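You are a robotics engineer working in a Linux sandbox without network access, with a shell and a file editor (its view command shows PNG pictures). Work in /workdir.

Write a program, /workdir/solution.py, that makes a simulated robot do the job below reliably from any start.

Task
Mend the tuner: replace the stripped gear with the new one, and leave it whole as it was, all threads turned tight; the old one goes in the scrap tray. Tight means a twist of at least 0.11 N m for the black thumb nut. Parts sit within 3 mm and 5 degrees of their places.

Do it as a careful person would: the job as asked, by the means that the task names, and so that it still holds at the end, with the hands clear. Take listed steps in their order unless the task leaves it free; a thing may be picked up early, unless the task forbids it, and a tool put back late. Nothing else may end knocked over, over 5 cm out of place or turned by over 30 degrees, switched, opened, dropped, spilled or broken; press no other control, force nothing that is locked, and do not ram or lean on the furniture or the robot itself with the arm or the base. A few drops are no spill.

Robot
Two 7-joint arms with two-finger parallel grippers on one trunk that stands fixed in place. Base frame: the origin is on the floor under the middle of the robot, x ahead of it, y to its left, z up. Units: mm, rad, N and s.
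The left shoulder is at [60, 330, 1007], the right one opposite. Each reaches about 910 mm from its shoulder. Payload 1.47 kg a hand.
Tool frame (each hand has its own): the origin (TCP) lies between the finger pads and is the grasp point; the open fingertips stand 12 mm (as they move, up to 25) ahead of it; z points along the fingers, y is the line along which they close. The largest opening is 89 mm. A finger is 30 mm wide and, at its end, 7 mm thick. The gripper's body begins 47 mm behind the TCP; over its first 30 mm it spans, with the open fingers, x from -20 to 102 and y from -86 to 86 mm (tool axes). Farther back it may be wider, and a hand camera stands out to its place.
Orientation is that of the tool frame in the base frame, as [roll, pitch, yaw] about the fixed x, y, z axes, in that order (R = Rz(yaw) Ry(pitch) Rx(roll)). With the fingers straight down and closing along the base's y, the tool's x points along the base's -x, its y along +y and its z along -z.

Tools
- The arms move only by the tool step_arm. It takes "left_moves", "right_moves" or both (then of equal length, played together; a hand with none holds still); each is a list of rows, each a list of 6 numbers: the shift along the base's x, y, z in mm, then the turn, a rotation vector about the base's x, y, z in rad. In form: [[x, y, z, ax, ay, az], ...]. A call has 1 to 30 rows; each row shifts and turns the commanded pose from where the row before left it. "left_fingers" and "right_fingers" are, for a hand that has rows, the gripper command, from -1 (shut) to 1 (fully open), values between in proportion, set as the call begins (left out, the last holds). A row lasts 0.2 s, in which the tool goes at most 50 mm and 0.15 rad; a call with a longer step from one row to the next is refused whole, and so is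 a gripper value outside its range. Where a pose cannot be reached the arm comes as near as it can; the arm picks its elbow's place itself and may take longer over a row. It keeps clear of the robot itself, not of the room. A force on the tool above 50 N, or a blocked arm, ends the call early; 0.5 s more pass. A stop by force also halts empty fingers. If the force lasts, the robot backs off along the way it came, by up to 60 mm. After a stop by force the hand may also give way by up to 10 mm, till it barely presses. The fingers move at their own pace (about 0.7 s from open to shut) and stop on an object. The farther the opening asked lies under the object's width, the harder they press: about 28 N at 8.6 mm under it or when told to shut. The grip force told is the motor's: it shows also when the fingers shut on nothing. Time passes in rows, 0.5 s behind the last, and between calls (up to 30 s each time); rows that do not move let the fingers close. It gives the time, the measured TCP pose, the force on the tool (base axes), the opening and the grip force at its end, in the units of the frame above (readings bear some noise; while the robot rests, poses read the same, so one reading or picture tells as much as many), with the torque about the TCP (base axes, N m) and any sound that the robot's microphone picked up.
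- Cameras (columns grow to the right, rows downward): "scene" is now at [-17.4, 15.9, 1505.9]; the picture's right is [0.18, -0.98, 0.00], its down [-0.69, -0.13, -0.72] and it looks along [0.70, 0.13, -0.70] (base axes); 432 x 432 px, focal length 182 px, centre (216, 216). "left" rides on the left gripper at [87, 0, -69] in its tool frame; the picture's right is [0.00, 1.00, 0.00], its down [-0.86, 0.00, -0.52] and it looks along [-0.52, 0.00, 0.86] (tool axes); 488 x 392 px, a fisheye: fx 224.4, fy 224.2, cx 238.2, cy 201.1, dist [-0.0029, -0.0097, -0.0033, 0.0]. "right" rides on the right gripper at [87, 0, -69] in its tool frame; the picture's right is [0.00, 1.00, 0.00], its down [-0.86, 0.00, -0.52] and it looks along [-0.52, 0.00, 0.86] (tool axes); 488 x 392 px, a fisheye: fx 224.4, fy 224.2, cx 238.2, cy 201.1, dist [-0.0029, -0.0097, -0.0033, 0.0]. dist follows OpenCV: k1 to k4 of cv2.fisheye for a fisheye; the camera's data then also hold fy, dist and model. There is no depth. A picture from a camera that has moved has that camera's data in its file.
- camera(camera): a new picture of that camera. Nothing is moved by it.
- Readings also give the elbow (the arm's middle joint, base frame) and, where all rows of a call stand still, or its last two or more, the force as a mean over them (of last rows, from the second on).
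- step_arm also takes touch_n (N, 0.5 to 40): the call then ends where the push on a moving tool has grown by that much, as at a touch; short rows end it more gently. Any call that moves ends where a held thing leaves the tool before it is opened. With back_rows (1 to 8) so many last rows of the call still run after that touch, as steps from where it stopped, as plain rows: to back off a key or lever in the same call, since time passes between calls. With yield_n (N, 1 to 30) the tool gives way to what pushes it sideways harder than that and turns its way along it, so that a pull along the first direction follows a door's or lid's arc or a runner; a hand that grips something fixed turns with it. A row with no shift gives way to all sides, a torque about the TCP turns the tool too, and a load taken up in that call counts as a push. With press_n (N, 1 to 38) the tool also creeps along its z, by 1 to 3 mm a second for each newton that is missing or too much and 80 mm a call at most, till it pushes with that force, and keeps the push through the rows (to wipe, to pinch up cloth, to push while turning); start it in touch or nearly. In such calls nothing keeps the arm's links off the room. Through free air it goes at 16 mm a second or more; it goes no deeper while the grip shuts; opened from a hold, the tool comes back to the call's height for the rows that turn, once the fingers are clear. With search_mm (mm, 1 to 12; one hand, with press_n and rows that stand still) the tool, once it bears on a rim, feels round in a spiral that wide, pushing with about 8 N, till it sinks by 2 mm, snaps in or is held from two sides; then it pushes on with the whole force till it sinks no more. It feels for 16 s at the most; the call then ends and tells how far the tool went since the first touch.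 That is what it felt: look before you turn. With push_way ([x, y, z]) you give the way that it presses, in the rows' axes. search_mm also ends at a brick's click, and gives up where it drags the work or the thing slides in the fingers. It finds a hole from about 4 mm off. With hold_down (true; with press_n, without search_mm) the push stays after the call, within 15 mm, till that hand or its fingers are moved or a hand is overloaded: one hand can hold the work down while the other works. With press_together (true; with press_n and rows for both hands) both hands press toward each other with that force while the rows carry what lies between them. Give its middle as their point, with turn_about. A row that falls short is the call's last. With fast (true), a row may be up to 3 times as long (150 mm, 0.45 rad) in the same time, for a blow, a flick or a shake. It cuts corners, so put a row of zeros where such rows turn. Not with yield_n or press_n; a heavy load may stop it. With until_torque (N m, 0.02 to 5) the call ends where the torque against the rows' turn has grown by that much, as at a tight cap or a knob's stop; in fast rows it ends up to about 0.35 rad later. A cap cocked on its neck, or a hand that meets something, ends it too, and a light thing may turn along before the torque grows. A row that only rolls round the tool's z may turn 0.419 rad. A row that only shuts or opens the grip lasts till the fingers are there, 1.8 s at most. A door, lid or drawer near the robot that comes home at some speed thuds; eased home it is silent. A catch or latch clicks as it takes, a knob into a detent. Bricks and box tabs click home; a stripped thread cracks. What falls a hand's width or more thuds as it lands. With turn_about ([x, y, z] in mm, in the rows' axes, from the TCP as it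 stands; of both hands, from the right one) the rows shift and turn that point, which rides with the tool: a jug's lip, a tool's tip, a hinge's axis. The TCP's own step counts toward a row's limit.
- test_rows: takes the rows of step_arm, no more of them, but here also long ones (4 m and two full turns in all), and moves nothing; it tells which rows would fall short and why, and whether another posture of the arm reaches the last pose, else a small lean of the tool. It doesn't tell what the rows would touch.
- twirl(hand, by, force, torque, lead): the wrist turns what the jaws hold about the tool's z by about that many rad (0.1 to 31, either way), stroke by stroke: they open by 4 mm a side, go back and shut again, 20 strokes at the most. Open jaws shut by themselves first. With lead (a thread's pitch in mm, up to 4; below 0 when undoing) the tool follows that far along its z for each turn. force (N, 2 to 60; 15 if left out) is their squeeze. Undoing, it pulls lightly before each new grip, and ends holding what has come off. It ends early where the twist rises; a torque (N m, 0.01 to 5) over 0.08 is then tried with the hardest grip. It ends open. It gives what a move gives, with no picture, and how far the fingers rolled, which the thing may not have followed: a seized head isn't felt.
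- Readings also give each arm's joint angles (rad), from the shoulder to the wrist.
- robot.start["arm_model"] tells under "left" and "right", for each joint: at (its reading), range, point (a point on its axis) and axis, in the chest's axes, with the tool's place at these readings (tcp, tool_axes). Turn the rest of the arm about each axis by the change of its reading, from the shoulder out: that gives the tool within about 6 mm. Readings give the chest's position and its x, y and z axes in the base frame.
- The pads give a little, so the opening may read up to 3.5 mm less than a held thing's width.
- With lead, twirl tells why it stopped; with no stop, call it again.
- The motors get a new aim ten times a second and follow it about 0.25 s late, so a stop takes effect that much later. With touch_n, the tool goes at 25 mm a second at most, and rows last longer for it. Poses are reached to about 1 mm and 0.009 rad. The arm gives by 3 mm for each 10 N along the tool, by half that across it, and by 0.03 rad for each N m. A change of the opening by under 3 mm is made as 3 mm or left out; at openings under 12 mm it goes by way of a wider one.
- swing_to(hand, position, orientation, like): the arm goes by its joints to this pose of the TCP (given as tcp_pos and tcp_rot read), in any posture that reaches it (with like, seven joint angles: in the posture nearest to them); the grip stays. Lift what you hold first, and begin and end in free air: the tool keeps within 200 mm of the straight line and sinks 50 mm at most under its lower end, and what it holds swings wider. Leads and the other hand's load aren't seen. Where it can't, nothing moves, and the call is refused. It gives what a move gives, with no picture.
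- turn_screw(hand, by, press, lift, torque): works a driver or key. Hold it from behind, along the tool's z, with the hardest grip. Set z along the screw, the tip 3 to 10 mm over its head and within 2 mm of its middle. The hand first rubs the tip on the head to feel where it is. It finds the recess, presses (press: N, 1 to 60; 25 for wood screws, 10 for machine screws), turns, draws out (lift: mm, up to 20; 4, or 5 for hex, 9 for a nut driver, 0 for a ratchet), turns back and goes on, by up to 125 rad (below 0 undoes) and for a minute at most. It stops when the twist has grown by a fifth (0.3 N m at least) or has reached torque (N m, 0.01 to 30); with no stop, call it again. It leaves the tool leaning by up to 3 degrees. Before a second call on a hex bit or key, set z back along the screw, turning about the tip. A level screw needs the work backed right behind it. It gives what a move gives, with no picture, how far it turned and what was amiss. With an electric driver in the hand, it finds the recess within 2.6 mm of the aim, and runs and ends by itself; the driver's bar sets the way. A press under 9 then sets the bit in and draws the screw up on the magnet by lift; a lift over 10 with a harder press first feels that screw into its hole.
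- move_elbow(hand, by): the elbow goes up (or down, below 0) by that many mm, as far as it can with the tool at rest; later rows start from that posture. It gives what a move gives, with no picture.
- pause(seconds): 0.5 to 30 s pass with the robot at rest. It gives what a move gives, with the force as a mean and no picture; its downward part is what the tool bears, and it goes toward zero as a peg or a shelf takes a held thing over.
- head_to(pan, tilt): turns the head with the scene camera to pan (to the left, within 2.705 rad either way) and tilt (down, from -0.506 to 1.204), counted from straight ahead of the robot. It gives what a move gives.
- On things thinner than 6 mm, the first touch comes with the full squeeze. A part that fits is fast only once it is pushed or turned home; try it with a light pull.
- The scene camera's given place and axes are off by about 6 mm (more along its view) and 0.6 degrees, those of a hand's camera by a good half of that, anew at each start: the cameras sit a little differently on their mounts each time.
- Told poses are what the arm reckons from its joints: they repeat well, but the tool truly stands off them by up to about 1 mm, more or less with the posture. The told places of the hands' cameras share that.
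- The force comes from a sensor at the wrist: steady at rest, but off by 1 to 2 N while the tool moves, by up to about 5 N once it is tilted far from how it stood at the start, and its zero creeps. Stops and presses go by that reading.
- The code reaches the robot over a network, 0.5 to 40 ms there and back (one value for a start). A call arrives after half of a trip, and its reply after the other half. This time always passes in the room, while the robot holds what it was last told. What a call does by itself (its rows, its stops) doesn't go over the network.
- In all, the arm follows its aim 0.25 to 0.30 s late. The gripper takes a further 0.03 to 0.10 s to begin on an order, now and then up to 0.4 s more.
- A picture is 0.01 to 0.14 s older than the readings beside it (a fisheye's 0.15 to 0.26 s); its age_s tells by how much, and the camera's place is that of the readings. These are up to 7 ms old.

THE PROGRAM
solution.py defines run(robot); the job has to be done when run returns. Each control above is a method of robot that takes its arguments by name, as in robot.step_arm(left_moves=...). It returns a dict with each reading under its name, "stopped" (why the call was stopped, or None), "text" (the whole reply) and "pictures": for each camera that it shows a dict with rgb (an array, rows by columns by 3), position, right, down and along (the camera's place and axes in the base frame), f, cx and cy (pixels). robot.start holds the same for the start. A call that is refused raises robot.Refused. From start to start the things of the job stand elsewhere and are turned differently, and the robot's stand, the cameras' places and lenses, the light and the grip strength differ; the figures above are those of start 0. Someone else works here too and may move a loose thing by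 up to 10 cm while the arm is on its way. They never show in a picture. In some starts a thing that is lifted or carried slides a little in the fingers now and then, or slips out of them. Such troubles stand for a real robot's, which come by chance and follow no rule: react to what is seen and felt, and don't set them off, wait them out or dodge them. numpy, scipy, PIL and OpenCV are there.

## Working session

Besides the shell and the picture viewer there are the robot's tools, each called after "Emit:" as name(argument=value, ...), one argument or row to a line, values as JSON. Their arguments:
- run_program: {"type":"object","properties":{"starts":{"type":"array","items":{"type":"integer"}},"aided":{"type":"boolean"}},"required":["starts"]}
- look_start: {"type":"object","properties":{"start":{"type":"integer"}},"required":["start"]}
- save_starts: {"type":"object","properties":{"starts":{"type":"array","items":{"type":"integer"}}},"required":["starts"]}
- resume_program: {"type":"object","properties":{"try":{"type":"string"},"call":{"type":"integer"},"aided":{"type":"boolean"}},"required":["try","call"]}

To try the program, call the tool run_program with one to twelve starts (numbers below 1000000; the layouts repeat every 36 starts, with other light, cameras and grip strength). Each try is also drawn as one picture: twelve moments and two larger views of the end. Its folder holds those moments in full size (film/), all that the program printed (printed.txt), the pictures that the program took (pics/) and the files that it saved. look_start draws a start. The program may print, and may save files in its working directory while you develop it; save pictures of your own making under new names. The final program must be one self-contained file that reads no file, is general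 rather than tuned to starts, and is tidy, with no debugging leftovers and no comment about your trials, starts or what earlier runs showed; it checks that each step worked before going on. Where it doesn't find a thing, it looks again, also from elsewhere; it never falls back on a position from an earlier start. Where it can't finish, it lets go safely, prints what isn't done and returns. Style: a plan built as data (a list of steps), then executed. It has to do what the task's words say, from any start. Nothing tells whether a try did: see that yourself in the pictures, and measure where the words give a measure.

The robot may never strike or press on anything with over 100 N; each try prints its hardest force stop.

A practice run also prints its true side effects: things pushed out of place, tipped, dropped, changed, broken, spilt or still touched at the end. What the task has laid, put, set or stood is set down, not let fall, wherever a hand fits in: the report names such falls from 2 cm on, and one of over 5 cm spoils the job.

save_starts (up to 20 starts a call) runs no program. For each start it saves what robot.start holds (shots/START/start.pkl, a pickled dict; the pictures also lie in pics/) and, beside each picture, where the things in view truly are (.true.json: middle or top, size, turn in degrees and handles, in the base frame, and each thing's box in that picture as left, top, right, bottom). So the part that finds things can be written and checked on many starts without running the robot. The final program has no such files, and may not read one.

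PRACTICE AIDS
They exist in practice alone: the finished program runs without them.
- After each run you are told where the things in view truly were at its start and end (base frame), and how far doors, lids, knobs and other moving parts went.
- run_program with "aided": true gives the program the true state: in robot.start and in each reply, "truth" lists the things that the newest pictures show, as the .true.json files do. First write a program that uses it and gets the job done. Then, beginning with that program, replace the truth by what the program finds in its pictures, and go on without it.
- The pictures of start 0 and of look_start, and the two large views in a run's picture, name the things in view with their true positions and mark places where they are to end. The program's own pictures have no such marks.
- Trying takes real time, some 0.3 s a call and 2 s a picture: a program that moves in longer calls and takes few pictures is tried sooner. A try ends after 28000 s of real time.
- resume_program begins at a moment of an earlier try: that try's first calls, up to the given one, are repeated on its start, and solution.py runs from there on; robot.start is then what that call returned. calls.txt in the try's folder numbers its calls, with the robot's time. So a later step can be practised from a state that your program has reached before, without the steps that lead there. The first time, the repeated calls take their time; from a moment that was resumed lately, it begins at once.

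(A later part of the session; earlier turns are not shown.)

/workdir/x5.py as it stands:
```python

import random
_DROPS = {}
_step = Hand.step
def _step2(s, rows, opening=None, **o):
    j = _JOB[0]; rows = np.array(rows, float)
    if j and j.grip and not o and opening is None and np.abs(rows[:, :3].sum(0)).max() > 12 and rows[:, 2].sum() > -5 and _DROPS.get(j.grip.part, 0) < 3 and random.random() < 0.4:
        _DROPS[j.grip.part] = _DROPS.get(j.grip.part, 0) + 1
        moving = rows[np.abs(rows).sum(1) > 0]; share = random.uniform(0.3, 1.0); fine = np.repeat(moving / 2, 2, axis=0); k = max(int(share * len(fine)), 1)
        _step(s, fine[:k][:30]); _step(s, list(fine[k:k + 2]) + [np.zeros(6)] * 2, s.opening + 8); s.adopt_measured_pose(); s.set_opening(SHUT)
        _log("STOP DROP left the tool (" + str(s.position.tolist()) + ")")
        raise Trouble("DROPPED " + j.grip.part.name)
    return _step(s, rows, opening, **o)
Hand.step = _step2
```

Emit:
run_program(
  starts=[40,41,42,43,44,45,46,47],
  aided=true,
)

```text
start 40: the program ran to its end; ended at 441 s after 268 calls; force stops 0; side effects: none; picture: runs/037_start40/film.png
truly, at the start (base frame, mm): new gear middle [407.0, -124.0, 865.0], turned 77.0 degrees; black thumb nut middle [530.0, -78.0, 914.0], turned -135.0 degrees; stripped gear middle [530.0, -78.0, 905.0], turned -135.0 degrees; scrap tray inside top [600.0, 57.0, 864.0], turned -131.0 degrees; open gear tuner middle [506.0, -66.0, 893.0], turned -135.0 degrees; drill switch middle [646.0, -307.0, 1249.0], turned to -12.0 degrees (shut -12.0, open 12.0); maple chip middle [495.0, -368.0, 864.0], turned -158.0 degrees; drill chuck middle [686.0, -346.0, 1137.0], turned to 0.0 degrees (shut 0.0, open 360.0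); drill quill middle [686.0, -346.0, 1210.0], slid to -0.0 (shut 0.0, open 60.0); scrap tray middle [600.0, 57.0, 871.0], turned -131.0 degrees; drill feed lever middle [634.0, -409.0, 1306.0], turned to -0.0 degrees (shut 0.0, open 100.0); walnut chip middle [672.0, -155.0, 865.0], turned -146.0 degrees
truly, at the end (base frame, mm): new gear middle [530.0, -78.0, 905.0], turned 43.0 degrees; black thumb nut middle [530.0, -78.0, 914.0], turned -1.0 degrees; stripped gear middle [599.0, 56.0, 869.0], turned -143.0 degrees; scrap tray inside top [600.0, 57.0, 864.0], turned -131.0 degrees; open gear tuner middle [506.0, -65.0, 893.0], turned -136.0 degrees; drill switch middle [646.0, -307.0, 1249.0], turned to -12.0 degrees (shut -12.0, open 12.0); maple chip middle [495.0, -368.0, 864.0], turned -158.0 degrees; drill chuck middle [686.0, -346.0, 1137.0], turned to 0.0 degrees (shut 0.0, open 360.0); drill quill middle [686.0, -346.0, 1210.0], slid to -0.0 (shut 0.0, open 60.0); drill feed lever middle [634.0, -409.0, 1306.0], turned to -0.0 degrees (shut 0.0, open 100.0); walnut chip middle [672.0, -155.0, 865.0], turned -146.0 degrees; scrap tray middle [600.0, 57.0, 871.0], turned -131.0 degrees
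truly, parts that move: drill switch turns from -12 (shut) to 12 (open) degrees: -12 at the start, -12 to -12 on the way, -12 at the end; drill chuck turns from 0 (shut) to 360 (open) degrees: 0 at the start, 0 to 0 on the way, 0 at the end; drill quill slides from 0 (shut) to 60 (open) mm: -0 at the start, -0 to -0 on the way, -0 at the end; drill feed lever turns from 0 (shut) to 100 (open) degrees: -0 at the start, -0 to -0 on the way, -0 at the end; beige wood slides from 0 (shut) to 15 (open) mm: 0 at the start, 0 to 0 on the way, 0 at the end; beige wood slides from 0 (shut) to 4 (open) mm: 0 at the start, 0 to 0 on the way, 0 at the end
put the stripped gear in the scrap tray: DROPPED stripped gear
seat the new gear: DROPPED new gear
The tuner is mended.
t=441 real=478

start 41: the program ran to its end; ended at 1992 s after 974 calls; force stops 0; side effects: none; picture: runs/037_start41/film.png
truly, at the start (base frame, mm): new gear middle [644.0, 51.0, 865.0], turned 37.0 degrees; black thumb nut middle [566.0, 99.0, 914.0], turned -135.0 degrees; stripped gear middle [566.0, 99.0, 905.0], turned -135.0 degrees; scrap tray inside top [689.0, 179.0, 864.0], turned -119.0 degrees; drill feed lever middle [670.0, -232.0, 1306.0], turned to -0.0 degrees (shut 0.0, open 100.0); drill quill middle [721.0, -170.0, 1210.0], slid to -0.0 (shut 0.0, open 60.0); drill chuck middle [721.0, -170.0, 1137.0], turned to 0.0 degrees (shut 0.0, open 360.0); open gear tuner middle [541.0, 111.0, 893.0], turned -135.0 degrees; maple chip middle [530.0, -191.0, 864.0], turned -158.0 degrees
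truly, at the end (base frame, mm): new gear middle [488.0, 30.0, 874.0], turned -63.0 degrees; black thumb nut middle [598.0, 18.0, 864.0], turned -8.0 degrees; scrap tray inside top [689.0, 179.0, 864.0], turned -119.0 degrees; open gear tuner middle [541.0, 111.0, 893.0], turned -134.0 degrees; maple chip middle [530.0, -191.0, 864.0], turned -158.0 degrees; scrap tray middle [689.0, 179.0, 871.0], turned -119.0 degrees; drill feed lever middle [670.0, -232.0, 1306.0], turned to -0.0 degrees (shut 0.0, open 100.0)
truly, parts that move: drill feed lever turns from 0 (shut) to 100 (open) degrees: -0 at the start, -0 to -0 on the way, -0 at the end; drill quill slides from 0 (shut) to 60 (open) mm: -0 at the start, -0 to -0 on the way, -0 at the end; drill chuck turns from 0 (shut) to 360 (open) degrees: 0 at the start, 0 to 0 on the way, 0 at the end; drill switch turns from -12 (shut) to 12 (open) degrees: -12 at the start, -12 to -12 on the way, -12 at the end; beige wood slides from 0 (shut) to 15 (open) mm: 0 at the start, 0 to 0 on the way, 0 at the end; beige wood slides from 0 (shut) to 4 (open) mm: 0 at the start, 0 to 0 on the way, 0 at the end
put the stripped gear in the scrap tray: DROPPED stripped gear
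put the stripped gear in the scrap tray: DROPPED stripped gear
seat the new gear: DROPPED new gear
seat the new gear: the part slipped out of the fingers
seat the new gear: the new gear is nowhere to be seen
seat the new gear: the new gear is nowhere to be seen
seat the new gear: DROPPED new gear
seat the new gear: DROPPED new gear
seat the new gear: the new gear is nowhere to be seen
seat the new gear: the new gear is nowhere to be seen
seat the new gear: the new gear is nowhere to be seen
seat the new gear: the new gear is nowhere to be seen
seat the new gear: the new gear is nowhere to be seen
seat the new gear: the new gear is nowhere to be seen
seat the new gear: the new gear is nowhere to be seen
seat the new gear: the new gear is nowhere to be seen
seat the new gear: the new gear is nowhere to be seen
seat the new gear: the new gear is nowhere to be seen
seat the new gear: the new gear is nowhere to be seen
seat the new gear: the new gear is nowhere to be seen
seat the new gear: the new gear is nowhere to be seen
seat the new gear: the new gear is nowhere to be seen
Not done: seat the new gear; screw the thumb nut on tight; take the hands away
t=1992 real=1551

start 42: the program ran to its end; ended at 528 s after 309 calls; force stops 0; side effects: none; picture: runs/037_start42/film.png
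truly, at the start (base frame, mm): new gear middle [622.0, -17.0, 865.0], turned 145.0 degrees; black thumb nut middle [495.0, -42.0, 914.0], turned -135.0 degrees; stripped gear middle [495.0, -42.0, 905.0], turned -135.0 degrees; scrap tray inside top [373.0, -134.0, 864.0], turned 86.0 degrees; scrap tray middle [373.0, -134.0, 871.0], turned 86.0 degrees; drill switch middle [611.0, -271.0, 1249.0], turned to -12.0 degrees (shut -12.0, open 12.0); maple chip middle [460.0, -332.0, 864.0], turned -158.0 degrees; open gear tuner middle [471.0, -30.0, 893.0], turned -135.0 degrees; drill chuck middle [651.0, -311.0, 1137.0], turned to 0.0 degrees (shut 0.0, open 360.0); drill quill middle [651.0, -311.0, 1210.0], slid to -0.0 (shut 0.0, open 60.0); walnut chip middle [636.0, -120.0, 865.0], turned -146.0 degrees
truly, at the end (base frame, mm): new gear middle [622.0, -17.0, 865.0], turned 145.0 degrees; black thumb nut middle [536.0, -81.0, 864.0], turned -15.0 degrees; stripped gear middle [404.0, -112.0, 869.0], turned -145.0 degrees; scrap tray inside top [374.0, -135.0, 864.0], turned 86.0 degrees; scrap tray middle [374.0, -135.0, 871.0], turned 86.0 degrees; drill switch middle [611.0, -271.0, 1249.0], turned to -12.0 degrees (shut -12.0, open 12.0); drill chuck middle [651.0, -311.0, 1137.0], turned to 0.0 degrees (shut 0.0, open 360.0); open gear tuner middle [471.0, -31.0, 893.0], turned -134.0 degrees; drill quill middle [651.0, -311.0, 1210.0], slid to -0.0 (shut 0.0, open 60.0); maple chip middle [460.0, -332.0, 864.0], turned -158.0 degrees; walnut chip middle [636.0, -120.0, 865.0], turned -146.0 degrees; maple heel block middle [707.0, -99.0, 875.0], turned -135.0 degrees
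truly, parts that move: drill switch turns from -12 (shut) to 12 (open) degrees: -12 at the start, -12 to -12 on the way, -12 at the end; drill chuck turns from 0 (shut) to 360 (open) degrees: 0 at the start, 0 to 0 on the way, 0 at the end; drill quill slides from 0 (shut) to 60 (open) mm: -0 at the start, -0 to -0 on the way, -0 at the end; beige wood slides from 0 (shut) to 15 (open) mm: 0 at the start, 0 to 0 on the way, 0 at the end; beige wood slides from 0 (shut) to 4 (open) mm: 0 at the start, 0 to 0 on the way, 0 at the end
take the thumb nut off and lay it aside: DROPPED thumb nut
put the stripped gear in the scrap tray: DROPPED stripped gear
put the stripped gear in the scrap tray: DROPPED stripped gear
put the stripped gear in the scrap tray: DROPPED stripped gear
put the stripped gear in the scrap tray: the fingers met something beside the stripped gear
put the stripped gear in the scrap tray: the fingers met something beside the stripped gear
put the stripped gear in the scrap tray: the fingers met something beside the stripped gear
put the stripped gear in the scrap tray: the fingers met something beside the stripped gear
put the stripped gear in the scrap tray: the fingers met something beside the stripped gear
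put the stripped gear in the scrap tray: the fingers met something beside the stripped gear
put the stripped gear in the scrap tray: the fingers met something beside the stripped gear
put the stripped gear in the scrap tray: the fingers met something beside the stripped gear
put the stripped gear in the scrap tray: the fingers met something beside the stripped gear
Not done: put the stripped gear in the scrap tray; seat the new gear; screw the thumb nut on tight; take the hands away
t=528 real=486

start 43: the program ran to its end; ended at 605 s after 355 calls; force stops 0; side effects: none; picture: runs/037_start43/film.png
truly, at the start (base frame, mm): new gear middle [501.0, -57.0, 865.0], turned -103.0 degrees; stripped gear middle [636.0, 28.0, 905.0], turned -135.0 degrees; scrap tray inside top [734.0, 160.0, 864.0], turned -156.0 degrees; maple chip middle [601.0, -262.0, 864.0], turned -158.0 degrees; drill switch middle [752.0, -201.0, 1249.0], turned to -12.0 degrees (shut -12.0, open 12.0); open gear tuner middle [612.0, 40.0, 893.0], turned -135.0 degrees; drill feed lever middle [740.0, -303.0, 1306.0], turned to -0.0 degrees (shut 0.0, open 100.0); drill chuck middle [792.0, -240.0, 1137.0], turned to 0.0 degrees (shut 0.0, open 360.0); drill quill middle [792.0, -240.0, 1210.0], slid to -0.0 (shut 0.0, open 60.0)
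truly, at the end (base frame, mm): new gear middle [637.0, 28.0, 905.0], turned -137.0 degrees; black thumb nut middle [637.0, 28.0, 914.0], turned 109.0 degrees; stripped gear middle [735.0, 160.0, 869.0], turned 166.0 degrees; scrap tray inside top [734.0, 160.0, 864.0], turned -156.0 degrees; open gear tuner middle [613.0, 41.0, 893.0], turned -136.0 degrees; maple chip middle [601.0, -262.0, 864.0], turned -158.0 degrees
truly, parts that move: drill switch turns from -12 (shut) to 12 (open) degrees: -12 at the start, -12 to -12 on the way, -12 at the end; drill feed lever turns from 0 (shut) to 100 (open) degrees: -0 at the start, -0 to -0 on the way, -0 at the end; drill chuck turns from 0 (shut) to 360 (open) degrees: 0 at the start, 0 to 0 on the way, 0 at the end; drill quill slides from 0 (shut) to 60 (open) mm: -0 at the start, -0 to -0 on the way, -0 at the end; beige wood slides from 0 (shut) to 15 (open) mm: 0 at the start, 0 to 0 on the way, 0 at the end; beige wood slides from 0 (shut) to 4 (open) mm: 0 at the start, 0 to 0 on the way, 0 at the end
screw the thumb nut on tight: DROPPED thumb nut
screw the thumb nut on tight: DROPPED thumb nut
screw the thumb nut on tight: DROPPED thumb nut
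screw the thumb nut on tight: the nut's thread did not catch
The tuner is mended.
t=605 real=601

start 44: the program ran to its end; ended at 707 s after 396 calls; force stops 0; side effects: none; picture: runs/037_start44/film.png
truly, at the start (base frame, mm): new gear middle [720.0, -92.0, 865.0], turned -125.0 degrees; black thumb nut middle [636.0, -42.0, 914.0], turned -135.0 degrees; stripped gear middle [636.0, -42.0, 905.0], turned -135.0 degrees; scrap tray inside top [521.0, -187.0, 864.0], turned 56.0 degrees; scrap tray middle [521.0, -187.0, 871.0], turned 56.0 degrees; open gear tuner middle [612.0, -30.0, 893.0], turned -135.0 degrees; drill switch middle [752.0, -271.0, 1249.0], turned to -12.0 degrees (shut -12.0, open 12.0); maple chip middle [601.0, -332.0, 864.0], turned -158.0 degrees
truly, at the end (base frame, mm): black thumb nut middle [551.0, -140.0, 869.0], turned 62.0 degrees; stripped gear middle [525.0, -186.0, 869.0], turned -164.0 degrees; scrap tray inside top [523.0, -186.0, 864.0], turned 56.0 degrees; scrap tray middle [523.0, -186.0, 871.0], turned 56.0 degrees; maple chip middle [601.0, -332.0, 864.0], turned -158.0 degrees; open gear tuner middle [612.0, -31.0, 893.0], turned -135.0 degrees; drill switch middle [752.0, -271.0, 1249.0], turned to -12.0 degrees (shut -12.0, open 12.0); drill chuck middle [792.0, -311.0, 1137.0], turned to 0.0 degrees (shut 0.0, open 360.0); drill feed lever middle [740.0, -373.0, 1306.0], turned to -0.0 degrees (shut 0.0, open 100.0)
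truly, parts that move: drill switch turns from -12 (shut) to 12 (open) degrees: -12 at the start, -12 to -12 on the way, -12 at the end; drill chuck turns from 0 (shut) to 360 (open) degrees: 0 at the start, 0 to 0 on the way, 0 at the end; drill quill slides from 0 (shut) to 60 (open) mm: -0 at the start, -0 to -0 on the way, -0 at the end; drill feed lever turns from 0 (shut) to 100 (open) degrees: -0 at the start, -0 to -0 on the way, -0 at the end; beige wood slides from 0 (shut) to 15 (open) mm: 0 at the start, 0 to 0 on the way, 0 at the end; beige wood slides from 0 (shut) to 4 (open) mm: 0 at the start, 0 to 0 on the way, 0 at the end
put the stripped gear in the scrap tray: DROPPED stripped gear
screw the thumb nut on tight: DROPPED thumb nut
screw the thumb nut on tight: DROPPED thumb nut
screw the thumb nut on tight: the fingers met something beside the thumb nut
screw the thumb nut on tight: the fingers met something beside the thumb nut
screw the thumb nut on tight: the fingers met something beside the thumb nut
screw the thumb nut on tight: the fingers met something beside the thumb nut
screw the thumb nut on tight: the fingers met something beside the thumb nut
screw the thumb nut on tight: the fingers met something beside the thumb nut
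screw the thumb nut on tight: the fingers met something beside the thumb nut
screw the thumb nut on tight: the fingers met something beside the thumb nut
screw the thumb nut on tight: the fingers met something beside the thumb nut
screw the thumb nut on tight: the fingers met something beside the thumb nut
screw the thumb nut on tight: the fingers met something beside the thumb nut
screw the thumb nut on tight: the fingers met something beside the thumb nut
screw the thumb nut on tight: the fingers met something beside the thumb nut
screw the thumb nut on tight: the fingers met something beside the thumb nut
screw the thumb nut on tight: the fingers met something beside the thumb nut
screw the thumb nut on tight: the fingers met something beside the thumb nut
screw the thumb nut on tight: the fingers met something beside the thumb nut
screw the thumb nut on tight: the fingers met something beside the thumb nut
Not done: screw the thumb nut on tight; take the hands away
t=707 real=623

start 45: the program ran to its end; ended at 670 s after 409 calls; force stops 0; side effects: none; picture: runs/037_start45/film.png
truly, at the start (base frame, mm): new gear middle [568.0, -51.0, 865.0], turned -144.0 degrees; stripped gear middle [601.0, 64.0, 905.0], turned -135.0 degrees; scrap tray inside top [721.0, 140.0, 864.0], turned -160.0 degrees; open gear tuner middle [577.0, 76.0, 893.0], turned -135.0 degrees; drill switch middle [717.0, -166.0, 1249.0], turned to -12.0 degrees (shut -12.0, open 12.0); maple chip middle [566.0, -226.0, 864.0], turned -158.0 degrees; scrap tray middle [721.0, 140.0, 871.0], turned -160.0 degrees
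truly, at the end (base frame, mm): new gear middle [601.0, 63.0, 905.0], turned -136.0 degrees; black thumb nut middle [601.0, 63.0, 914.0], turned -71.0 degrees; stripped gear middle [722.0, 140.0, 869.0], turned 165.0 degrees; scrap tray inside top [721.0, 140.0, 864.0], turned -160.0 degrees; open gear tuner middle [577.0, 76.0, 893.0], turned -136.0 degrees; maple chip middle [566.0, -226.0, 864.0], turned -158.0 degrees
truly, parts that move: drill switch turns from -12 (shut) to 12 (open) degrees: -12 at the start, -12 to -12 on the way, -12 at the end; drill feed lever turns from 0 (shut) to 100 (open) degrees: -0 at the start, -0 to -0 on the way, -0 at the end; drill chuck turns from 0 (shut) to 360 (open) degrees: 0 at the start, 0 to 0 on the way, 0 at the end; drill quill slides from 0 (shut) to 60 (open) mm: -0 at the start, -0 to -0 on the way, -0 at the end; beige wood slides from 0 (shut) to 15 (open) mm: 0 at the start, 0 to 0 on the way, 0 at the end; beige wood slides from 0 (shut) to 4 (open) mm: 0 at the start, 0 to 0 on the way, 0 at the end
take the thumb nut off and lay it aside: DROPPED thumb nut
put the stripped gear in the scrap tray: DROPPED stripped gear
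put the stripped gear in the scrap tray: DROPPED stripped gear
put the stripped gear in the scrap tray: DROPPED stripped gear
seat the new gear: DROPPED new gear
seat the new gear: DROPPED new gear
seat the new gear: DROPPED new gear
seat the new gear: the new gear has moved
seat the new gear: the fingers met something beside the new gear
screw the thumb nut on tight: DROPPED thumb nut
screw the thumb nut on tight: DROPPED thumb nut
screw the thumb nut on tight: the fingers met something beside the thumb nut
The tuner is mended.
t=670 real=685

start 46: the program ran to its end; ended at 512 s after 311 calls; force stops 0; side effects: none; picture: runs/037_start46/film.png
truly, at the start (base frame, mm): new gear middle [527.0, 28.0, 865.0], turned 173.0 degrees; black thumb nut middle [636.0, 28.0, 914.0], turned -135.0 degrees; stripped gear middle [636.0, 28.0, 905.0], turned -135.0 degrees; scrap tray inside top [739.0, 152.0, 864.0], turned -116.0 degrees; open gear tuner middle [612.0, 40.0, 893.0], turned -135.0 degrees; maple chip middle [601.0, -262.0, 864.0], turned -158.0 degrees; drill feed lever middle [740.0, -303.0, 1306.0], turned to -0.0 degrees (shut 0.0, open 100.0)
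truly, at the end (base frame, mm): new gear middle [636.0, 29.0, 905.0], turned -137.0 degrees; black thumb nut middle [636.0, 29.0, 914.0], turned -44.0 degrees; stripped gear middle [739.0, 153.0, 869.0], turned 165.0 degrees; scrap tray inside top [739.0, 152.0, 864.0], turned -116.0 degrees; open gear tuner middle [612.0, 41.0, 893.0], turned -136.0 degrees; maple chip middle [601.0, -262.0, 864.0], turned -158.0 degrees
truly, parts that move: drill feed lever turns from 0 (shut) to 100 (open) degrees: -0 at the start, -0 to -0 on the way, -0 at the end; drill switch turns from -12 (shut) to 12 (open) degrees: -12 at the start, -12 to -12 on the way, -12 at the end; drill chuck turns from 0 (shut) to 360 (open) degrees: 0 at the start, 0 to 0 on the way, 0 at the end; drill quill slides from 0 (shut) to 60 (open) mm: -0 at the start, -0 to -0 on the way, -0 at the end; beige wood slides from 0 (shut) to 15 (open) mm: 0 at the start, 0 to 0 on the way, 0 at the end
seat the new gear: DROPPED new gear
seat the new gear: DROPPED new gear
screw the thumb nut on tight: DROPPED thumb nut
screw the thumb nut on tight: DROPPED thumb nut
screw the thumb nut on tight: DROPPED thumb nut
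The tuner is mended.
t=512 real=525

start 47: the program ran to its end; ended at 1453 s after 650 calls; force stops 0; side effects: none; picture: runs/037_start47/film.png
truly, at the start (base frame, mm): new gear middle [489.0, -122.0, 865.0], turned -159.0 degrees; black thumb nut middle [601.0, -78.0, 914.0], turned -135.0 degrees; stripped gear middle [601.0, -78.0, 905.0], turned -135.0 degrees; scrap tray inside top [721.0, 15.0, 864.0], turned -153.0 degrees; drill switch middle [717.0, -307.0, 1249.0], turned to -12.0 degrees (shut -12.0, open 12.0); open gear tuner middle [577.0, -66.0, 893.0], turned -135.0 degrees; drill feed lever middle [705.0, -409.0, 1306.0], turned to -0.0 degrees (shut 0.0, open 100.0); maple chip middle [566.0, -368.0, 864.0], turned -158.0 degrees; drill quill middle [757.0, -346.0, 1210.0], slid to -0.0 (shut 0.0, open 60.0); drill chuck middle [757.0, -346.0, 1137.0], turned to 0.0 degrees (shut 0.0, open 360.0)
truly, at the end (base frame, mm): new gear middle [489.0, -122.0, 865.0], turned -159.0 degrees; black thumb nut middle [571.0, 4.0, 864.0], turned 0.0 degrees; stripped gear middle [679.0, 36.0, 869.0], turned 57.0 degrees; scrap tray inside top [721.0, 15.0, 864.0], turned -153.0 degrees; maple chip middle [566.0, -368.0, 864.0], turned -158.0 degrees; open gear tuner middle [577.0, -65.0, 893.0], turned -135.0 degrees; drill feed lever middle [705.0, -409.0, 1306.0], turned to -0.0 degrees (shut 0.0, open 100.0); drill switch middle [717.0, -307.0, 1249.0], turned to -12.0 degrees (shut -12.0, open 12.0)
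truly, parts that move: drill switch turns from -12 (shut) to 12 (open) degrees: -12 at the start, -12 to -12 on the way, -12 at the end; drill feed lever turns from 0 (shut) to 100 (open) degrees: -0 at the start, -0 to -0 on the way, -0 at the end; drill quill slides from 0 (shut) to 60 (open) mm: -0 at the start, -0 to -0 on the way, -0 at the end; drill chuck turns from 0 (shut) to 360 (open) degrees: 0 at the start, 0 to 0 on the way, 0 at the end; beige wood slides from 0 (shut) to 15 (open) mm: 0 at the start, 0 to 0 on the way, 0 at the end; beige wood slides from 0 (shut) to 4 (open) mm: 0 at the start, 0 to 0 on the way, 0 at the end; beige wood slides from 0 (shut) to 12 (open) mm: 0 at the start, 0 to 0 on the way, 0 at the end
put the stripped gear in the scrap tray: DROPPED stripped gear
put the stripped gear in the scrap tray: the fingers met something beside the stripped gear
put the stripped gear in the scrap tray: DROPPED stripped gear
put the stripped gear in the scrap tray: DROPPED stripped gear
put the stripped gear in the scrap tray: the fingers met something beside the stripped gear
put the stripped gear in the scrap tray: the stripped gear is nowhere to be seen
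put the stripped gear in the scrap tray: the stripped gear is nowhere to be seen
put the stripped gear in the scrap tray: the fingers met something beside the stripped gear
put the stripped gear in the scrap tray: the fingers met something beside the stripped gear
put the stripped gear in the scrap tray: the stripped gear is nowhere to be seen
put the stripped gear in the scrap tray: the stripped gear is nowhere to be seen
put the stripped gear in the scrap tray: the stripped gear is out of reach
Not done: put the stripped gear in the scrap tray; seat the new gear; screw the thumb nut on tight; take the hands away
t=1452 real=1525
```

```bash
cd /workdir && ls && wc -l p1_vision.py p2_job.py p3_dev.py x5.py && cat build.sh && ls runs | tail -20
```

```text
a.txt
aided.py
b.txt
build.sh
cal.pkl
dig.py
geo.py
hub.pk
lib.py
main.py
mont.py
p1_vision.bak30
p1_vision.py
p2_job.bak30
p2_job.py
p3_dev.py
pics
runs
shots
show.sh
showfind.py
solution.py
start0
sumlog.py
t_a.py
t_b.py
t_c.py
t_cal.py
t_cal2.py
t_d.py
t_e.py
t_f.py
t_flip.py
t_gear.py
t_guess.py
t_hub.py
t_reach.py
t_stud.py
tmp.py
v
vis.py
x1.py
x2.py
x3.py
x4.py
x5.py
  562 p1_vision.py
  956 p2_job.py
  103 p3_dev.py
   14 x5.py
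 1635 total
#!/bin/bash
cd /workdir
cat p1_vision.py p2_job.py > main.py
if [ "$1" = final ]; then cp main.py solution.py; else cat main.py p3_dev.py $2 > solution.py; fi
python -c "import solution" && wc -l solution.py
032_start27
033_start22
034_start18
035_start18
036_start15
036_start21
036_start23
036_start25
036_start28
036_start32
036_start37
036_start38
037_start40
037_start41
037_start42
037_start43
037_start44
037_start45
037_start46
037_start47
```

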